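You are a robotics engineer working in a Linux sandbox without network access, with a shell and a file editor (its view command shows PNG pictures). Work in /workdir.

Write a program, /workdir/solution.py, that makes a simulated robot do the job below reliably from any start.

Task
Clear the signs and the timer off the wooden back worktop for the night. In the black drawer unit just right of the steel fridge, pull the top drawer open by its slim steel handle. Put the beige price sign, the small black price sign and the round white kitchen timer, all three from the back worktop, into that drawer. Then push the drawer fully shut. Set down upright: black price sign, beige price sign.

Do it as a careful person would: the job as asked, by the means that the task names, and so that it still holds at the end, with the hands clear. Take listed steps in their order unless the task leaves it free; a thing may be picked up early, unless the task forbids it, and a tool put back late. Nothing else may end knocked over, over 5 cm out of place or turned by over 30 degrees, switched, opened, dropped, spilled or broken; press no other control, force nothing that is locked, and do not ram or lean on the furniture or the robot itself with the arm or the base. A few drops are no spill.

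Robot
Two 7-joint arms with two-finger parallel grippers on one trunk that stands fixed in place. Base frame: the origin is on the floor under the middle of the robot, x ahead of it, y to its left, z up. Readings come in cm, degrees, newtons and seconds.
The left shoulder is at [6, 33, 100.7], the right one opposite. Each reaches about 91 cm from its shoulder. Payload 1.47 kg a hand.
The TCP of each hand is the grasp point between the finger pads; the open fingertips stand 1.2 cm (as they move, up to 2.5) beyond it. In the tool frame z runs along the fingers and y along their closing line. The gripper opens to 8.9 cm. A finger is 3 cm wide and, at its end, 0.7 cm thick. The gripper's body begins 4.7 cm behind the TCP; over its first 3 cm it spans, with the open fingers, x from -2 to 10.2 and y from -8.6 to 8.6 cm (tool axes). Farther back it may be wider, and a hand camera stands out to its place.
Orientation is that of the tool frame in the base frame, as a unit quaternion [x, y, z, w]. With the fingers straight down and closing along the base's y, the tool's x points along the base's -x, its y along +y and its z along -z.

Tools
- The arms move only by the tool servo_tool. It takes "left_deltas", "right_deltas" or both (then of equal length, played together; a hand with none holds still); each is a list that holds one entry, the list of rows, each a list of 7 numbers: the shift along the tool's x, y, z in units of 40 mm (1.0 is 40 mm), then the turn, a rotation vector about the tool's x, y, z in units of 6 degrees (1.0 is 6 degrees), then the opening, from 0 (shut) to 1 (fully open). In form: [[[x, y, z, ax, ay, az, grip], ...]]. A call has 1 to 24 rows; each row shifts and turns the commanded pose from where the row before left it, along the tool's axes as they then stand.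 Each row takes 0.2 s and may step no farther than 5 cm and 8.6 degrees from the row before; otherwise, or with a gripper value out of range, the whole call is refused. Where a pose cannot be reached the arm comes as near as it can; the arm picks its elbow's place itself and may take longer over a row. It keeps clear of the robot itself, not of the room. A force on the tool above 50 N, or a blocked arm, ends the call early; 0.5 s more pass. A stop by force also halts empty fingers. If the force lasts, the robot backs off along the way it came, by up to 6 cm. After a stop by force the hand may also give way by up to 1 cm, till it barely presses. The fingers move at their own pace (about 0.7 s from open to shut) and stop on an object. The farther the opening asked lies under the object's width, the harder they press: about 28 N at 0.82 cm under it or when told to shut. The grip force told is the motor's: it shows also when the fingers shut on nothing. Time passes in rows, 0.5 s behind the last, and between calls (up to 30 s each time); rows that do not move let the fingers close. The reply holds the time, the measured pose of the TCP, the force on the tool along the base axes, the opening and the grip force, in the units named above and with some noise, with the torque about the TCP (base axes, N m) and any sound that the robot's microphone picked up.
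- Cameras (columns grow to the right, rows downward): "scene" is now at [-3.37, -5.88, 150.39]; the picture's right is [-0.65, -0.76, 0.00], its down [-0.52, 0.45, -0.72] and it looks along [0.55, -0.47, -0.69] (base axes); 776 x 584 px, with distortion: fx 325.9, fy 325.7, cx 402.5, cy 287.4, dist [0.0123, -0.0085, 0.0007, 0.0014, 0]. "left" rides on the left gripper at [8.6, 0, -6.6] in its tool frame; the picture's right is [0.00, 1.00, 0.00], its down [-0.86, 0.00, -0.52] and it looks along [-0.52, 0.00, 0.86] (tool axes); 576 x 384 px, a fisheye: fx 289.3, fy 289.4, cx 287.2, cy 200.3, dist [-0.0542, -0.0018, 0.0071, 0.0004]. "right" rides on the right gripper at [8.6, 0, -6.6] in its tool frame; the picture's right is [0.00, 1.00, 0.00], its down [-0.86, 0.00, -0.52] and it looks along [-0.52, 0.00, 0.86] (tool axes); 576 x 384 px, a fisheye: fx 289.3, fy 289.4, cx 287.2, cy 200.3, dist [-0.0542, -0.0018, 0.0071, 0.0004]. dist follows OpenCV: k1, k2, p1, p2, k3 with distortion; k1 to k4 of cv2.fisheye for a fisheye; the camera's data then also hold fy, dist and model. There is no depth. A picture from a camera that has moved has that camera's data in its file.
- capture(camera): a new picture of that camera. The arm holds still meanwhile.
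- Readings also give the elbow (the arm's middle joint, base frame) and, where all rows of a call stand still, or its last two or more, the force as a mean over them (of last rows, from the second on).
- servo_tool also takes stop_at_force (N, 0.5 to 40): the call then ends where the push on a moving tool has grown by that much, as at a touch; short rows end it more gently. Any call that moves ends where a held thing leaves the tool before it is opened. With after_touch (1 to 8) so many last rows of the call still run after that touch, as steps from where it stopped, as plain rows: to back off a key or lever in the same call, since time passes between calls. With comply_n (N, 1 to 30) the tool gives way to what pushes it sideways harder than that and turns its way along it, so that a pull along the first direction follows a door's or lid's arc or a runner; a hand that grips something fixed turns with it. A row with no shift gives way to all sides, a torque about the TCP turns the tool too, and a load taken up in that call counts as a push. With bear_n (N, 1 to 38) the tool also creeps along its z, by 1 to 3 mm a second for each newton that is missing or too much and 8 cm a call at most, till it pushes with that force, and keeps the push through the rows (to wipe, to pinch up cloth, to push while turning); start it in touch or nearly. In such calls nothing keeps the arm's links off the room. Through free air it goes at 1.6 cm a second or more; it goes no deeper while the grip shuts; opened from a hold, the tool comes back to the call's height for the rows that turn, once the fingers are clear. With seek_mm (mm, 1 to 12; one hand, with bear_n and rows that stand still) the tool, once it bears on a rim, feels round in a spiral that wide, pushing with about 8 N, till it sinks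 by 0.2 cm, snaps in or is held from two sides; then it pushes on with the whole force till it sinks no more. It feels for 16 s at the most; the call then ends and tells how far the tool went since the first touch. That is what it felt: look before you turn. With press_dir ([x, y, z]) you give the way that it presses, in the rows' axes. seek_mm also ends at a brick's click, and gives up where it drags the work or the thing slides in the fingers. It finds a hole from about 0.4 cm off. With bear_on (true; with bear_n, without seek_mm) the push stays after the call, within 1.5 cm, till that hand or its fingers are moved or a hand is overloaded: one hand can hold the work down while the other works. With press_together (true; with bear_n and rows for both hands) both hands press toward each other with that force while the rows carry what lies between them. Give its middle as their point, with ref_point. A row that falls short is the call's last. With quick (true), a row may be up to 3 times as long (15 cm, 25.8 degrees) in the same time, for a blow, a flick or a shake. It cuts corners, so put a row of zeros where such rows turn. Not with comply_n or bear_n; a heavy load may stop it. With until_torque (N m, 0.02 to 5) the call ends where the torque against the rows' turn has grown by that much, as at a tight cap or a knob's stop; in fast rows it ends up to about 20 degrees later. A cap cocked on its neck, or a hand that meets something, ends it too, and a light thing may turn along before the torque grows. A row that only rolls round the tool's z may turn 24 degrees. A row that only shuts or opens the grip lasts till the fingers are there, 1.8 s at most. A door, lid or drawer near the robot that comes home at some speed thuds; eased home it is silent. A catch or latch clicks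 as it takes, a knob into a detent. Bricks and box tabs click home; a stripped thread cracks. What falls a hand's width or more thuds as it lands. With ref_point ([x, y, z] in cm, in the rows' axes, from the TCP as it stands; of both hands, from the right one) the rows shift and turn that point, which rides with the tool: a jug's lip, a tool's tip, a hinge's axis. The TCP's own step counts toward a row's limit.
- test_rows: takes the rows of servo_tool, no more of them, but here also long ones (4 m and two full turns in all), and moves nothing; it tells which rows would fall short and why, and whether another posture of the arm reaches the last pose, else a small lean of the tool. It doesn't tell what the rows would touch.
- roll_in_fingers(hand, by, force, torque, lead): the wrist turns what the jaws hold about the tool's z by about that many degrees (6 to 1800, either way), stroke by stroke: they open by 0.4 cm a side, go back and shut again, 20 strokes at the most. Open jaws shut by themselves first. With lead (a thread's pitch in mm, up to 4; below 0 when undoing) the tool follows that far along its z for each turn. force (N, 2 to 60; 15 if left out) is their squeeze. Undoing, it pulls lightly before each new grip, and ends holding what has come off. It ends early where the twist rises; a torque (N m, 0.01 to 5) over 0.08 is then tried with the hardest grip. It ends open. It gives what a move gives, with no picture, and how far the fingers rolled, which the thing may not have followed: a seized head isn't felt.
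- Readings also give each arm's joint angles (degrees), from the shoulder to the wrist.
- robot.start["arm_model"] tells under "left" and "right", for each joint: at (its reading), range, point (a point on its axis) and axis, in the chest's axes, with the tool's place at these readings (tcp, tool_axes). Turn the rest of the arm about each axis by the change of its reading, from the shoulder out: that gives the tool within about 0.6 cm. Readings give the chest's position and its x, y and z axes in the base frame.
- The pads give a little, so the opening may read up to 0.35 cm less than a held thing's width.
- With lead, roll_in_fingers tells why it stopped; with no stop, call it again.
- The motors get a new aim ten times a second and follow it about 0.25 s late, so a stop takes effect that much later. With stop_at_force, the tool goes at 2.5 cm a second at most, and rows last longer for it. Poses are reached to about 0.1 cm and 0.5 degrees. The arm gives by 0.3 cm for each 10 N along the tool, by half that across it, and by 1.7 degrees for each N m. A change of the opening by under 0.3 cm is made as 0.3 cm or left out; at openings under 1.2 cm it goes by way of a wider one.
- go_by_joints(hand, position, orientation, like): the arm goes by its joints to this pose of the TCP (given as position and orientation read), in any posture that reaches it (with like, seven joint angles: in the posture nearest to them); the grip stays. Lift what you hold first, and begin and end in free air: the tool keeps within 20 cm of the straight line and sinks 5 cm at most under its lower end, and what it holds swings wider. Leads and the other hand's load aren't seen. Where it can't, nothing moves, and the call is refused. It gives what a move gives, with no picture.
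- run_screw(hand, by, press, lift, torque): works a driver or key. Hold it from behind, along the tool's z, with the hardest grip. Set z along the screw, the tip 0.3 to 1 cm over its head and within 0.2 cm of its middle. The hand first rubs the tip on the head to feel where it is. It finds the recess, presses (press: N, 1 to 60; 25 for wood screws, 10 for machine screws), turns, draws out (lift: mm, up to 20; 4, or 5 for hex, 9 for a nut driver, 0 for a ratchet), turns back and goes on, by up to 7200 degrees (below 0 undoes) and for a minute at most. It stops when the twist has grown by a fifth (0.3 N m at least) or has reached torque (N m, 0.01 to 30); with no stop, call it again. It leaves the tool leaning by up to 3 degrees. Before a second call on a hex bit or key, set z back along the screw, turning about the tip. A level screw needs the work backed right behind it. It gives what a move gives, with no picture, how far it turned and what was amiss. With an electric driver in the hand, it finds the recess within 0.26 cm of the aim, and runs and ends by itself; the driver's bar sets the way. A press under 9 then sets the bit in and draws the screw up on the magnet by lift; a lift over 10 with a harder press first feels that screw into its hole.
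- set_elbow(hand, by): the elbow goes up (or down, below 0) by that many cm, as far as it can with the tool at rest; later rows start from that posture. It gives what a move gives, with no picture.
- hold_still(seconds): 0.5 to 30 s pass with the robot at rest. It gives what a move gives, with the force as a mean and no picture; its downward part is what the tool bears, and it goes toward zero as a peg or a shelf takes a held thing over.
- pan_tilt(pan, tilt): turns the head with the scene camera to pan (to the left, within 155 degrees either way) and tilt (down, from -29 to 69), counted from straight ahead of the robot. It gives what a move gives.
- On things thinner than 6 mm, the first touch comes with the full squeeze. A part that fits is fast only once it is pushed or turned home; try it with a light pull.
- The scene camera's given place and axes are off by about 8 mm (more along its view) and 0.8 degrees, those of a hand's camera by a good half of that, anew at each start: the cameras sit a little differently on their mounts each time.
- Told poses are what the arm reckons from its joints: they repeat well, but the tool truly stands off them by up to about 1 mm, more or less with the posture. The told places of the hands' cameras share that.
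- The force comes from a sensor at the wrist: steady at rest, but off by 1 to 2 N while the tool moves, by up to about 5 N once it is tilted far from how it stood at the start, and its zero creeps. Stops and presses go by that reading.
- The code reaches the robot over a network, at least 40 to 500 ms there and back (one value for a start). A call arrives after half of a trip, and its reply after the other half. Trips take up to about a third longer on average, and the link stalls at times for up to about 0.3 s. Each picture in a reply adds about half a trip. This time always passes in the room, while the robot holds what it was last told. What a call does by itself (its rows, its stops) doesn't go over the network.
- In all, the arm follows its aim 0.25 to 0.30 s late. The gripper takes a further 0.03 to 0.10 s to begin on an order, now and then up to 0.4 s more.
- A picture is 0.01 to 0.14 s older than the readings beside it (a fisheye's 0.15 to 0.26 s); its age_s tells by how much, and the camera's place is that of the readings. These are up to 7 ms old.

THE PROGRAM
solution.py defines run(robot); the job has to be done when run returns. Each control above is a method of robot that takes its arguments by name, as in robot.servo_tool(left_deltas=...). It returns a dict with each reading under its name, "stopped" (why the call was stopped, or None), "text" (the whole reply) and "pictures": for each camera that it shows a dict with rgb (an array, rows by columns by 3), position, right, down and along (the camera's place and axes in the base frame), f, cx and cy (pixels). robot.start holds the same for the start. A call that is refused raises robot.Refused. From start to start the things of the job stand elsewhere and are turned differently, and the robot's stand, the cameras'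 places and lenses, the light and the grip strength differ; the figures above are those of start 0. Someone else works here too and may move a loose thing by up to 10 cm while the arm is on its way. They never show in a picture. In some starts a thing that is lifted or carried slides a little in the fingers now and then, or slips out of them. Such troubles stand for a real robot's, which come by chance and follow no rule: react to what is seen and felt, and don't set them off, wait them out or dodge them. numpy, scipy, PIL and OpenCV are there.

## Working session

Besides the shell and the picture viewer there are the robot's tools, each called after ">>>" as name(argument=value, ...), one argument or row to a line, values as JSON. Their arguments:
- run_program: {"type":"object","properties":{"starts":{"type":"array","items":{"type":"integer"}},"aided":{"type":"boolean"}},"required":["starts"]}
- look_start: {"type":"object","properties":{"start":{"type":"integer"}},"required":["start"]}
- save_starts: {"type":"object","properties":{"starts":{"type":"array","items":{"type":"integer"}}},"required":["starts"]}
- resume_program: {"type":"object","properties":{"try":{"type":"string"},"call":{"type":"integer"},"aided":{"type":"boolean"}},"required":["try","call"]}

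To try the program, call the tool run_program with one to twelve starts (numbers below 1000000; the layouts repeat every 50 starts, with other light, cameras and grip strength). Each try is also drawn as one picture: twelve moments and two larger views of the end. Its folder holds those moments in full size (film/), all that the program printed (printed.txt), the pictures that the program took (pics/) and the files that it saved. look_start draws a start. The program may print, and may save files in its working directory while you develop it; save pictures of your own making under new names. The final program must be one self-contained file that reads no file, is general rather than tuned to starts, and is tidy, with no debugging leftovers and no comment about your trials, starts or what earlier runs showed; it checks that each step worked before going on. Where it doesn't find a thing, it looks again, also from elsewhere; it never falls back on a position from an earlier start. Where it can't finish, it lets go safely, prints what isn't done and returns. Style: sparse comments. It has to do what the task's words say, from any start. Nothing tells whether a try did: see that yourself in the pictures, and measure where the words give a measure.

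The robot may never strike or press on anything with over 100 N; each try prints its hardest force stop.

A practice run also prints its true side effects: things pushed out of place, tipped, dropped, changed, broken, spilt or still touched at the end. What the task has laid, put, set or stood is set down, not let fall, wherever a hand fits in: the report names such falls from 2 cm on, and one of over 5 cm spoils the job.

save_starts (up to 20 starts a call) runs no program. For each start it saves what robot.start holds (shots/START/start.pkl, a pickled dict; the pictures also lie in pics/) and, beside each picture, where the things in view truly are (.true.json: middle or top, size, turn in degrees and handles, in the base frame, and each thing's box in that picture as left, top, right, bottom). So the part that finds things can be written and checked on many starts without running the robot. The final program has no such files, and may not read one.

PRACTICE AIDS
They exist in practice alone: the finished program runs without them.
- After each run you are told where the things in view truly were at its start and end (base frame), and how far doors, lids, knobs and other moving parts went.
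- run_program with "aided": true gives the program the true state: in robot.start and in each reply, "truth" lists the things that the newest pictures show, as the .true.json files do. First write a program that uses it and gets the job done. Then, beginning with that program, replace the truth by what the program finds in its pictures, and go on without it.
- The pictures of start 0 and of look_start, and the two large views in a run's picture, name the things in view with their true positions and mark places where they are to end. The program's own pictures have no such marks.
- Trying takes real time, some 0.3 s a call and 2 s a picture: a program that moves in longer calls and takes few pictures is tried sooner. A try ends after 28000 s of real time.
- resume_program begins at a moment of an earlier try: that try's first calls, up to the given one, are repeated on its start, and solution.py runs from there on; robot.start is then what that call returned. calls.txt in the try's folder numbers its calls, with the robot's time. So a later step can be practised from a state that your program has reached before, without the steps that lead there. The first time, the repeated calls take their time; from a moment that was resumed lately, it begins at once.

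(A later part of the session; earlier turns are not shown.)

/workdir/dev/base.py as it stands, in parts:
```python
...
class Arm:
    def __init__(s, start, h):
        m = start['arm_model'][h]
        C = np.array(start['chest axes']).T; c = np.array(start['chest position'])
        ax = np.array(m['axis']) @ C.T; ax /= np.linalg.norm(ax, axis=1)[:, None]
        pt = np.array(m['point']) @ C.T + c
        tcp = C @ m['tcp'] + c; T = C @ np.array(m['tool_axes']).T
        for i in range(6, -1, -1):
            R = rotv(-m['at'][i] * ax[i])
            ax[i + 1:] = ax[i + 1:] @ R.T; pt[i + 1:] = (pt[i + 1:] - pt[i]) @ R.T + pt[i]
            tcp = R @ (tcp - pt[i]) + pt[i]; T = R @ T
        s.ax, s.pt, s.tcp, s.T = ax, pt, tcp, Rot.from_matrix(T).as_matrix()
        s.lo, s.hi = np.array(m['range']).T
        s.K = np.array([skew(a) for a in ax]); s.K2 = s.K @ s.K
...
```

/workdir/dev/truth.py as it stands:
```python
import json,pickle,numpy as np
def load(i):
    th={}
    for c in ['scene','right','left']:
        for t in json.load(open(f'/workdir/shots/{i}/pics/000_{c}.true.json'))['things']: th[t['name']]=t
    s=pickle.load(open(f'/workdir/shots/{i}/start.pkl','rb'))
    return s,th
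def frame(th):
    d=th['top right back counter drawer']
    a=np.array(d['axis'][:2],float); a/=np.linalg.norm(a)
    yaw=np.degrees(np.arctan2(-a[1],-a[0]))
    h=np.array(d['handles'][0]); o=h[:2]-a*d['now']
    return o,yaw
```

View /workdir/pics/b.png

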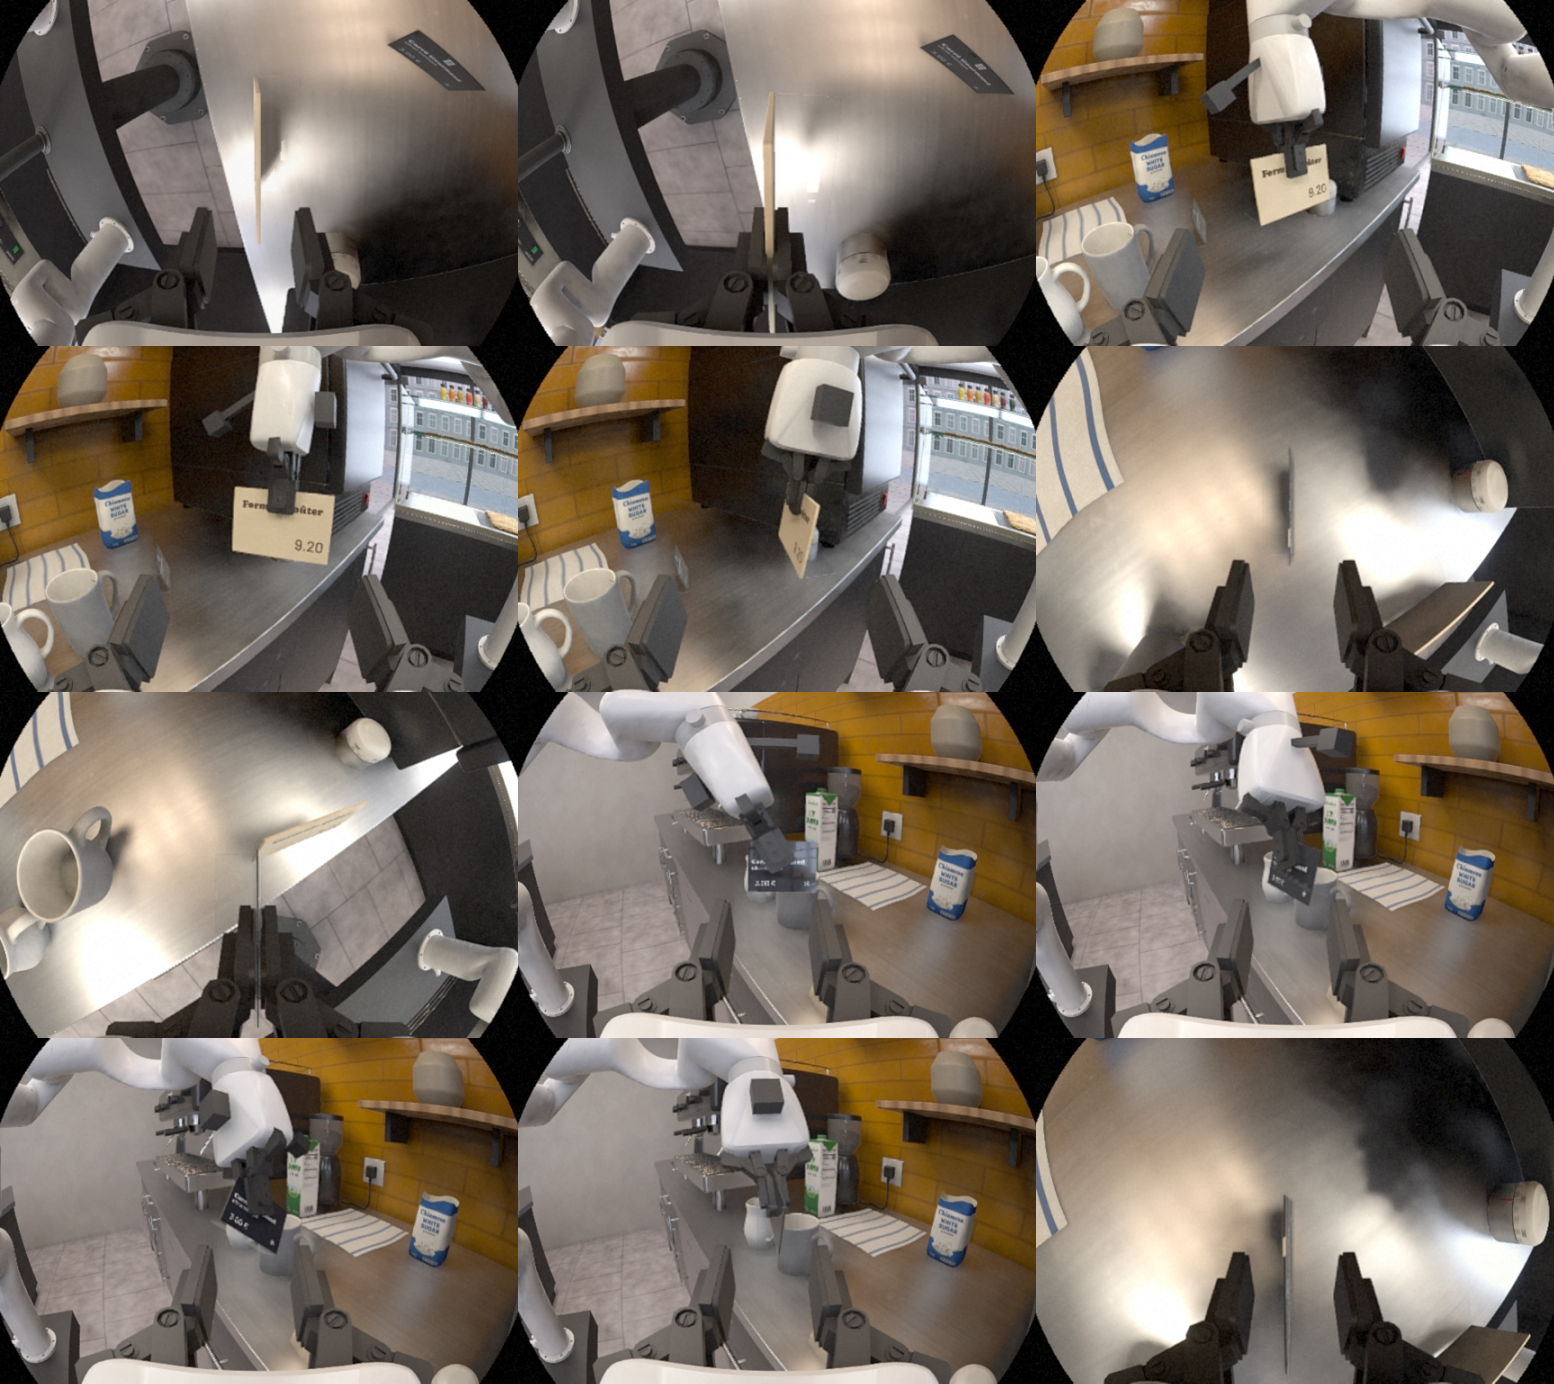

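```bash
mkdir -p /workdir/src && cd /workdir/src && cat > a_geom.py <<'E'
"""Put the two price signs and the kitchen timer into the top drawer and shut it.

Lengths are in cm, angles in degrees, poses are 4x4 matrices (often in batches).
The work is done in the counter's frame, which is found in the pictures: its origin
is on the floor under the worktop's front edge, level with the middle of the drawer
unit; x points to the wall, y to the left, z up.
"""
import cv2
import numpy as np
from scipy.spatial import cKDTree
from scipy.spatial.transform import Rotation

HANDS = ('left', 'right')
TIMER, BLACK, BEIGE, MUG, JUG = 'timer', 'black sign', 'beige sign', 'mug', 'jug'
WORKTOP, DRAWER_FLOOR, HANDLE_HEIGHT = 91.0, 76.8, 80.5
OPEN = 8.9
LEAN = 12.0
# Clear L-shaped stands: width, length of the leaning plate, depth of the foot.
STANDS = {BEIGE: (12.0, 8.25, 4.0), BLACK: (7.8, 5.8, 2.55)}
TIMER_RADIUS, TIMER_HEIGHT = 3.1, 6.3

# Furniture, as x, y and z ranges.
WORKTOP_SLAB = (0, 60, -77, 250, 87.5, WORKTOP)
FURNITURE = [
    (4, 60, -77, 250, 0, 87.5),         # cabinets
    (-1, 4, -11, 11, 0, 68),            # lower drawer handles
    (-1, 4, 24.5, 250, 0, 87.5),        # fridge
    (-1, 4, -77, -62, 0, 87.5),         # cupboard handle
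    (5.5, 60, -74, -38, 91, 103),       # oven base
    (1, 60, -74, -37.5, 103, 166),      # oven
    (-4, 1, -73, -38, 132.5, 136.5),    # oven handle
    (4, 60, 41, 130, 91, 147),          # espresso machine
    (-4, 4, 58, 130, 104, 135),         # its levers
    (34, 60, 24, 41, 91, 126),          # milk carton and grinder
    (41.3, 49, -17.2, -6.8, 91, 106),   # sugar
    (41, 60, -29, 15, 114, 146),        # shelf and vase
    (58, 70, -77, 250, 91, 220),        # wall
    (0, 60, -77, 52, 164, 220),         # hood
    (-200, 60, -200, -110, 0, 200),     # display case
    (-200, -112, -200, 250, 0, 200),    # front counter
]
# The robot's plate, mast and head, in its base frame.
PLATE = (-13, 17.5, -46, 46, 66, 74.5)
MAST = [(-13.5, -6.5, -3.5, 3.5, 74, 146), (-16, 2, -9, 9, 141, 160)]

# Capsules round the right arm at zero angles, from the shoulder: link, two ends, radius.
ARM_CAPSULES = [
    (0, (0, 0, -22), (0, 0, -12), 6.0), (1, (0, -4, 0), (0, 4, 0), 5.4), (1, (0, -1, -7), (0, -1, -7), 5.2),
    (2, (0, 8, 0), (0, 7, 9), 5.2), (2, (0, 2, 11), (0, 0, 20), 5.0),
    (3, (2, 1, 24), (5.2, 3, 29.3), 4.9), (3, (5.2, -2.5, 29.3), (5.2, -2.5, 29.3), 4.9),
    (4, (5.2, -7.5, 29.3), (-2.5, -6.5, 37), 4.6), (4, (-2.5, -1, 39), (-2.5, 0, 49), 4.9),
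    (5, (-2.5, -3, 53), (-2.5, -6.3, 57), 3.5), (5, (-2.5, -6.3, 60), (-2.5, -6, 63.5), 4.0),
    (6, (-2.5, -2, 63.5), (-2.5, 2.5, 63.5), 4.3), (6, (-6, 1, 64), (-6.5, 0, 67.5), 4.4),
    (6, (-10.1, 0, 63), (-10.1, 0, 69), 4.3),
]
# Balls round the gripper's body and camera, in the tool frame: x, y, z, radius.
PALM_BALLS = [(x, y, -6.5, 2.3) for x in (-0.7, 0.7) for y in (-3.2, 0, 3.2)] + [
    (0, -2.2, -9.5, 3.3), (0, 2.2, -9.5, 3.3), (0, -1.4, -13, 3.8), (0, 1.4, -13, 3.8), (0, 0, -17, 4.1),
    (0, -4.8, -16.4, 1.2), (0, 4.8, -16.4, 1.2), (-4.2, 0, -10, 2.5), (6, 0, -10.6, 1.3), (9, 0, -8.2, 2.4)]
# Balls along a finger: x, y outward from the pad, z from the tip, radius.
FINGER_BALLS = [(x, r, z, r) for z, r in ((-0.4, 0.4), (-1.3, 0.55)) for x in (-1.1, 0, 1.1)] + [
    (x, r, z, r) for z, r in ((-2.4, 0.7), (-3.5, 0.8)) for x in (-0.8, 0.8)] + [
    (0, 1.5, -4.9, 1.3), (0, 2.6, -5.6, 1.4)]
FINGER_MARGIN, PALM_MARGIN, ARM_MARGIN = 0.3, 0.7, 1.6
JOINT_LOW = np.array([-170, -85, -150, 27, -168, -82, -170.0])
JOINT_HIGH = np.array([170, 110, 150, 160, 168, 150, 170.0])
JOINT_LEVER = np.radians([70, 70, 40, 50, 25, 27, 12])


class Failure(Exception):
    pass


def unit(v):
    return v / np.maximum(np.linalg.norm(v, axis=-1, keepdims=True), 1e-9)


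def grid(*axes):
    return [a.ravel() for a in np.meshgrid(*axes, indexing='ij')]


def stack(*parts):
    return np.stack(np.broadcast_arrays(*parts), -1).astype(float)


def pose(p=(0, 0, 0), R=np.eye(3)):
    p, R = np.asarray(p, float), np.asarray(R, float)
    T = np.zeros(np.broadcast_shapes(p.shape[:-1], R.shape[:-2]) + (4, 4))
    T[..., :3, :3], T[..., :3, 3], T[..., 3, 3] = R, p, 1
    return T


def shift(x=0, y=0, z=0):
    return pose(stack(x, y, z))


def turn(axis, degrees):
    i = 'xyz'.index(axis)
    j, k = (i + 1) % 3, (i + 2) % 3
    a = np.radians(degrees)
    T = pose(np.zeros(np.shape(a) + (3,)))
    T[..., j, j] = T[..., k, k] = np.cos(a)
    T[..., k, j], T[..., j, k] = np.sin(a), -np.sin(a)
    return T


def inverse(T):
    R = np.swapaxes(T[..., :3, :3], -1, -2)
    return pose(-(R @ T[..., :3, 3:])[..., 0], R)


def apply(T, points):
    return np.asarray(points) @ np.swapaxes(T[..., :3, :3], -1, -2) + T[..., None, :3, 3]


def rotation_vector(T):
    return Rotation.from_matrix(T[..., :3, :3]).as_rotvec(degrees=True)


def apart(A, B):
    """Distance and angle between two poses."""
    D = inverse(A) @ B
    return np.linalg.norm(D[:3, 3]), np.linalg.norm(rotation_vector(D))


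DOWN = turn('y', 180)
HAND_CAMERA = pose((8.6, 0, -6.6)) @ turn('y', -31.1) @ turn('z', 90)


class Solid:
    """A box, grown by `rim` in its own x and y; a cylinder is a grown line."""

    def __init__(self, ranges, frame=np.eye(4), rim=0.0):
        low, high = np.reshape(ranges, (3, 2)).T
        self.frame = frame @ pose((low + high) / 2)
        self.half, self.rim = (high - low) / 2, rim
        reach = np.abs(self.frame[:3, :3]) @ (self.half + (rim, rim, 0))
        self.low, self.high = self.frame[:3, 3] - reach, self.frame[:3, 3] + reach

    def distance(self, points):
        d = np.abs((points - self.frame[:3, 3]) @ self.frame[:3, :3]) - self.half
        side = np.hypot(np.maximum(d[..., 0], 0), np.maximum(d[..., 1], 0)) - self.rim
        side += np.minimum(np.maximum(d[..., 0], d[..., 1]), 0)
        outside = np.hypot(np.maximum(side, 0), np.maximum(d[..., 2], 0))
        return outside + np.minimum(np.maximum(side, d[..., 2]), 0)


def clearance(centres, radii, solids, enough=3.0):
    """For each set of balls, its least distance from the solids."""
    gap = np.full(len(centres), enough)
    if len(centres):
        low = centres.min(0) - radii[:, None] - enough
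        high = centres.max(0) + radii[:, None] + enough
        for solid in solids:
            near = np.all((low < solid.high) & (high > solid.low), 1)
            if near.any():
                gap = np.minimum(gap, (solid.distance(centres[:, near]) - radii[near]).min(1))
    return gap


def drawer_solids(out):
    frame = shift(-out)
    return [Solid(r, frame) for r in [
        (4, 5.8, -24, 24, 69, 87.5), (5.8, 6.9, -21.2, 21.2, 74, 84.4),
        (5.8, 50, 20, 21.2, 74, 84.4), (5.8, 50, -21.2, -20, 74, 84.4),
        (-0.6, 0.6, -10, 10, 79.9, 81.1), (0, 4, 7.5, 8.5, 80, 81), (0, 4, -8.5, -7.5, 80, 81)]]


def supports(out):
    return [Solid(WORKTOP_SLAB), Solid((5.8, 50, -21, 21, 74, DRAWER_FLOOR), shift(-out))]


def thing_solids(name, T):
    """A sign's frame is at the middle of its plate's lower edge, y to the back."""
    if name in STANDS:
        width, length, depth = STANDS[name]
        return [Solid((-width / 2, width / 2, -0.25, 0.25, 0, length), T @ turn('x', -LEAN)),
                Solid((-width / 2, width / 2, 0, depth, 0, 0.3), T)]
    if name == TIMER:
        return [Solid((0, 0, 0, 0, 0, TIMER_HEIGHT), T, TIMER_RADIUS)]
    return [Solid((0, 0, 0, 0, 0, 10), T, 4.2), Solid((0, 7, 0, 0, 1, 9.5), T, 1.2)]


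def thing_balls(name):
    if name == TIMER:
        angle, z = grid(np.radians(np.arange(0, 360, 30)), (0.6, 3.1, 5.7))
        return stack(2.55 * np.cos(angle), 2.55 * np.sin(angle), z, 0.6)
    width, length, depth = STANDS[name]
    across = np.linspace(0.3 - width / 2, width / 2 - 0.3, 7)
    x, z = grid(across, np.linspace(0.3, length - 0.3, 4))
    points = np.vstack([apply(turn('x', -LEAN), stack(x, 0, z)), stack(across, depth - 0.3, 0.3)])
    return np.column_stack([points, np.full(len(points), 0.3)])


def gripper_balls(width):
    """Balls round the gripper at this opening, their radii with the margin to keep."""
    tip = 1.2 + np.sqrt(5.5 ** 2 - (width / 2 - 0.85) ** 2) - 4.16
    finger = np.array(FINGER_BALLS) + (0, width / 2, tip, FINGER_MARGIN)
    knuckle = (0, 4.0 + 3.1 * width / OPEN, -4.4 - 2.2 * width / OPEN, 1.4 + FINGER_MARGIN)
    side = np.vstack([finger, knuckle])
    return np.vstack([side, side * (1, -1, 1, 1), np.array(PALM_BALLS) + (0, 0, 0, PALM_MARGIN)])


def ball_clearance(balls, poses, solids):
    flat = poses.reshape(-1, 4, 4)
    return clearance(apply(flat, balls[:, :3]), balls[:, 3], solids).reshape(poses.shape[:-2])


class Arm:
    def __init__(self, start, hand):
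        model = start['arm_model'][hand]
        chest = pose(start['chest position'], np.transpose(start['chest axes']))
        axes = unit(np.array(model['axis']) @ chest[:3, :3].T)
        points = apply(chest, model['point'])
        tool = chest @ pose(model['tcp'], Rotation.from_matrix(np.transpose(model['tool_axes'])).as_matrix())
        for i in reversed(range(7)):
            R = Rotation.from_rotvec(-model['at'][i] * axes[i], degrees=True).as_matrix()
            back = pose(points[i] - R @ points[i], R)
            axes[i + 1:], points[i + 1:], tool = axes[i + 1:] @ R.T, apply(back, points[i + 1:]), back @ tool
        self.axes, self.points, self.zero = axes, points, tool
        self.cross = np.cross(np.eye(3), axes[:, None])
        self.mount = np.eye(4)
        mirror = (1, -1 if hand == 'left' else 1, 1)
        balls = [(link, *(points[0] + p * mirror), radius) for link, a, b, radius in ARM_CAPSULES
                 for p in np.linspace(a, b, 1 + int(np.ceil(np.linalg.norm(np.subtract(a, b)) / 4.6)))]
        self.link, self.shape = np.array(balls)[:, 0].astype(int), np.array(balls)[:, 1:]
        spread = np.random.default_rng(0).normal(size=(60000, 7)) * (60, 35, 35, 45, 55, 50, 130)
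        q = spread + (10, 15, 0, 95, 0, 45, 0)
        self.library = q[np.all((q > JOINT_LOW) & (q < JOINT_HIGH), 1)]
        self.index = cKDTree(self.features(self.tool(self.library)))

    @staticmethod
    def features(T):
        return np.concatenate([T[:, :3, 3], 25 * T[:, :3, 2], 14 * T[:, :3, 0]], 1)

    @property
    def shoulder(self):
        return apply(self.mount, self.points[:1])[0]

    def links(self, q):
        q = np.radians(np.atleast_2d(q))[..., None, None]
        R = np.eye(3) + np.sin(q) * self.cross + (1 - np.cos(q)) * (self.cross @ self.cross)
        joints = pose(self.points - (R @ self.points[..., None])[..., 0], R)
        links = [np.broadcast_to(self.mount, (len(q), 4, 4))]
        for i in range(7):
            links.append(links[-1] @ joints[:, i])
        return np.stack(links, 1)

    def tool(self, q):
        return self.links(q)[:, 7] @ self.zero

    def within_reach(self, T):
        s = apply(inverse(T), self.shoulder[None])[..., 0, :]
        return np.hypot(np.hypot(s[..., 0], s[..., 1]) - 7.6, s[..., 2] + 24.7) < 64.8

    def seeds(self, T, count):
        return self.library[self.index.query(self.features(inverse(self.mount) @ T), count)[1]]

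    def solve(self, T, q, steps=25):
        """Damped least squares from q; gives the angles and whether they reach T."""
        q = np.array(q, float)
        error = np.zeros(len(q))
        todo = np.arange(len(q))
        for _ in range(steps):
            if not len(todo):
                break
            links = self.links(q[todo])
            now = links[:, 7] @ self.zero
            spin = rotation_vector(T[todo] @ np.swapaxes(pose(R=now[:, :3, :3]), 1, 2))
            miss = np.concatenate([T[todo, :3, 3] - now[:, :3, 3], 25 * np.radians(spin)], 1)
            error[todo] = np.linalg.norm(miss, axis=1)
            axes = (links[:, 1:, :3, :3] @ self.axes[..., None])[..., 0]
            points = apply(links[:, 1:], self.points[:, None])[:, :, 0]
            J = np.concatenate([np.cross(axes, now[:, None, :3, 3] - points), 25 * axes], 2)
            damping = (0.3 + 3 * error[todo])[:, None, None] * np.eye(6)
            step = J @ np.linalg.solve(np.swapaxes(J, 1, 2) @ J + damping, miss[..., None])
            q[todo] = np.clip(q[todo] + np.degrees(step[..., 0]), JOINT_LOW - 4, JOINT_HIGH + 4)
            todo = todo[error[todo] > 0.03]
        return q, (error < 0.1) & np.all((q > JOINT_LOW - 3) & (q < JOINT_HIGH + 3), 1)

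    def follow(self, ways, q):
        """Joint paths along rows of poses, starting near q, and whether they hold."""
        q, good = self.solve(ways[:, 0], q, 35)
        path = [q]
        for i in range(1, ways.shape[1]):
            q = q.copy()
            q[good], reached = self.solve(ways[good, i], q[good])
            good[good] = reached
            good &= np.abs(q - path[-1]).max(1) < 35
            path.append(q)
        return np.stack(path, 1), good

    def balls(self, q, width):
        links = self.links(q)
        hand = gripper_balls(width)
        arm = apply(links[:, self.link], self.shape[:, None, :3])[:, :, 0]
        centres = np.concatenate([arm, apply(links[:, 7] @ self.zero, hand[:, :3])], 1)
        return centres, np.concatenate([self.shape[:, 3] + ARM_MARGIN, hand[:, 3]])

    def clearance(self, q, width, solids):
        centres, radii = self.balls(q, width)
        link = np.concatenate([self.link, np.full(len(radii) - len(self.link), 7)])
        gap = clearance(centres[:, link > 0], radii[link > 0], solids)
        big = (link < 7) | (radii > 2.9)
        i, j = np.nonzero((link[None] - link[:, None] >= 3) & (link > 4) & big & big[:, None])
        own = np.linalg.norm(centres[:, i] - centres[:, j], axis=2) - radii[i] - radii[j] + ARM_MARGIN
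        return np.minimum(gap, own.min(1))

    def solids(self, q, width):
        centres, radii = self.balls(q, width)
        radii = radii[:, None] - 0.7
        return [Solid((0, 0, 0, 0, -r, r), pose(c), r) for c, (r,) in zip(centres[0], radii + 0.7) if r > 1.5]


def joint_distance(a, b):
    return np.linalg.norm((a - b) * JOINT_LEVER, axis=-1)


def awkwardness(q):
    near_limit = np.maximum(12 - np.minimum(q - JOINT_LOW, JOINT_HIGH - q), 0)
    return (np.abs(q[..., 2]) + np.abs(q[..., 4])) / 90 + near_limit.sum(-1) / 8


def tightness(gap):
    return np.where(gap < 0, np.inf, 1.5 * np.maximum(1.6 - gap, 0) ** 2)


def route(start, goal, free, rng, rounds=14):
    """A short chain of straight joint moves on which free(q) holds, or None."""
    def open_between(a, b):
        passable = np.ones(len(a), bool)
        for spacing in (9.0, 1.5):
            edges = np.nonzero(passable)[0]
            if len(edges):
                counts = np.ceil(joint_distance(a[edges], b[edges]) / spacing).astype(int) + 1
                edge = np.repeat(edges, counts)
                part = np.concatenate([np.arange(1, n + 1) / n for n in counts])[:, None]
                passable[edge[~free(a[edge] + part * (b[edge] - a[edge]))]] = False
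        return passable

    def length(chain):
        return joint_distance(np.array(chain[1:]), np.array(chain[:-1])).sum() if len(chain) > 1 else 0

    trees, tried = ([[start]], [[goal]]), set()
    for attempt in range(rounds):
        tips = [np.array([chain[-1] for chain in tree]) for tree in trees]
        total = joint_distance(tips[0][:, None], tips[1][None])
        total += np.add.outer(*[[length(chain) for chain in tree] for tree in trees])
        order = zip(*np.unravel_index(np.argsort(total, None), total.shape))
        pairs = [pair for pair, _ in zip((p for p in order if p not in tried), range(60))]
        tried.update(pairs)
        if pairs:
            i, j = np.transpose(pairs)
            for k in np.nonzero(open_between(tips[0][i], tips[1][j]))[0]:
                return trees[0][i[k]] + trees[1][j[k]][::-1]
        for tree, own, other in zip(trees, tips, (goal, start)):
            parent = rng.integers(len(own), size=120) * (rng.random(120) < 0.6)
            noise = rng.normal(size=(120, 7)) / JOINT_LEVER * rng.uniform(1, 5 + 1.5 * attempt, (120, 1))
            new = own[parent] + rng.uniform(0, 0.6, (120, 1)) * (other - own[parent]) + noise
            new = np.clip(new, JOINT_LOW, JOINT_HIGH)
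            keep = np.nonzero(free(new))[0][:30]
            keep = keep[open_between(own[parent[keep]], new[keep])]
            tree += [tree[parent[k]] + [new[k]] for k in keep]
    return None
E
sed -i 's/        radii = radii\[:, None\] - 0.7\n//' a_geom.py; python3 - <<'E'
s=open('/workdir/src/a_geom.py').read()
s=s.replace("""        radii = radii[:, None] - 0.7
        return [Solid((0, 0, 0, 0, -r, r), pose(c), r) for c, (r,) in zip(centres[0], radii + 0.7) if r > 1.5]""","""        return [Solid((0, 0, 0, 0, -r, r), pose(c), r) for c, r in zip(centres[0], radii) if r > 0.9]""")
open('/workdir/src/a_geom.py','w').write(s)
E
cd /workdir/dev; python3 - <<'E'
import sys,time; sys.path.insert(0,'../src')
from a_geom import *
from truth import load
s,th=load(4); t=time.time(); A=Arm(s,'right'); print(time.time()-t,len(A.library),len(A.link))
np.set_printoptions(precision=3,suppress=True)
T=A.tool(s['right_joint angles'])[0]; print(T@HAND_CAMERA); p=s['pictures']['right']; print(p['position'],p['right'],p['down'],p['along'])
t=time.time(); g=A.clearance(A.library[:2000],4.,[Solid(r,shift(52,14)) for r in FURNITURE]); print(time.time()-t,(g>0).mean())
for q in ([-28.8, -103.7, 84.7, 167.6, -79.2, -61.4, 72.2],[-41.8, -70.3, 85.4, 167.5, -63.7, -35.9, 39.2],[-77.5, -48.0, 105.3, 154.3, -26.0, -30.1, -13.0],[-98.2, -27.3, 103.3, 89.5, -153.4, -84.4, 4.0],s['left_joint angles']): print(Arm(s,'left').clearance(np.array([q]),4.,[]))
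E
```

```text
0.18967318534851074 40252 39
[[  0.      0.855   0.519  27.699]
 [  1.     -0.001   0.    -14.646]
 [  0.      0.519  -0.855 130.827]
 [  0.      0.      0.      1.   ]]
[ 27.6  -14.64 130.73] [0.001 1.    0.001] [ 0.855 -0.001  0.519] [ 0.519  0.001 -0.855]
0.09300923347473145 0.6935
[-0.86]
[-0.637]
[3.]
[1.717]
[3.]
```

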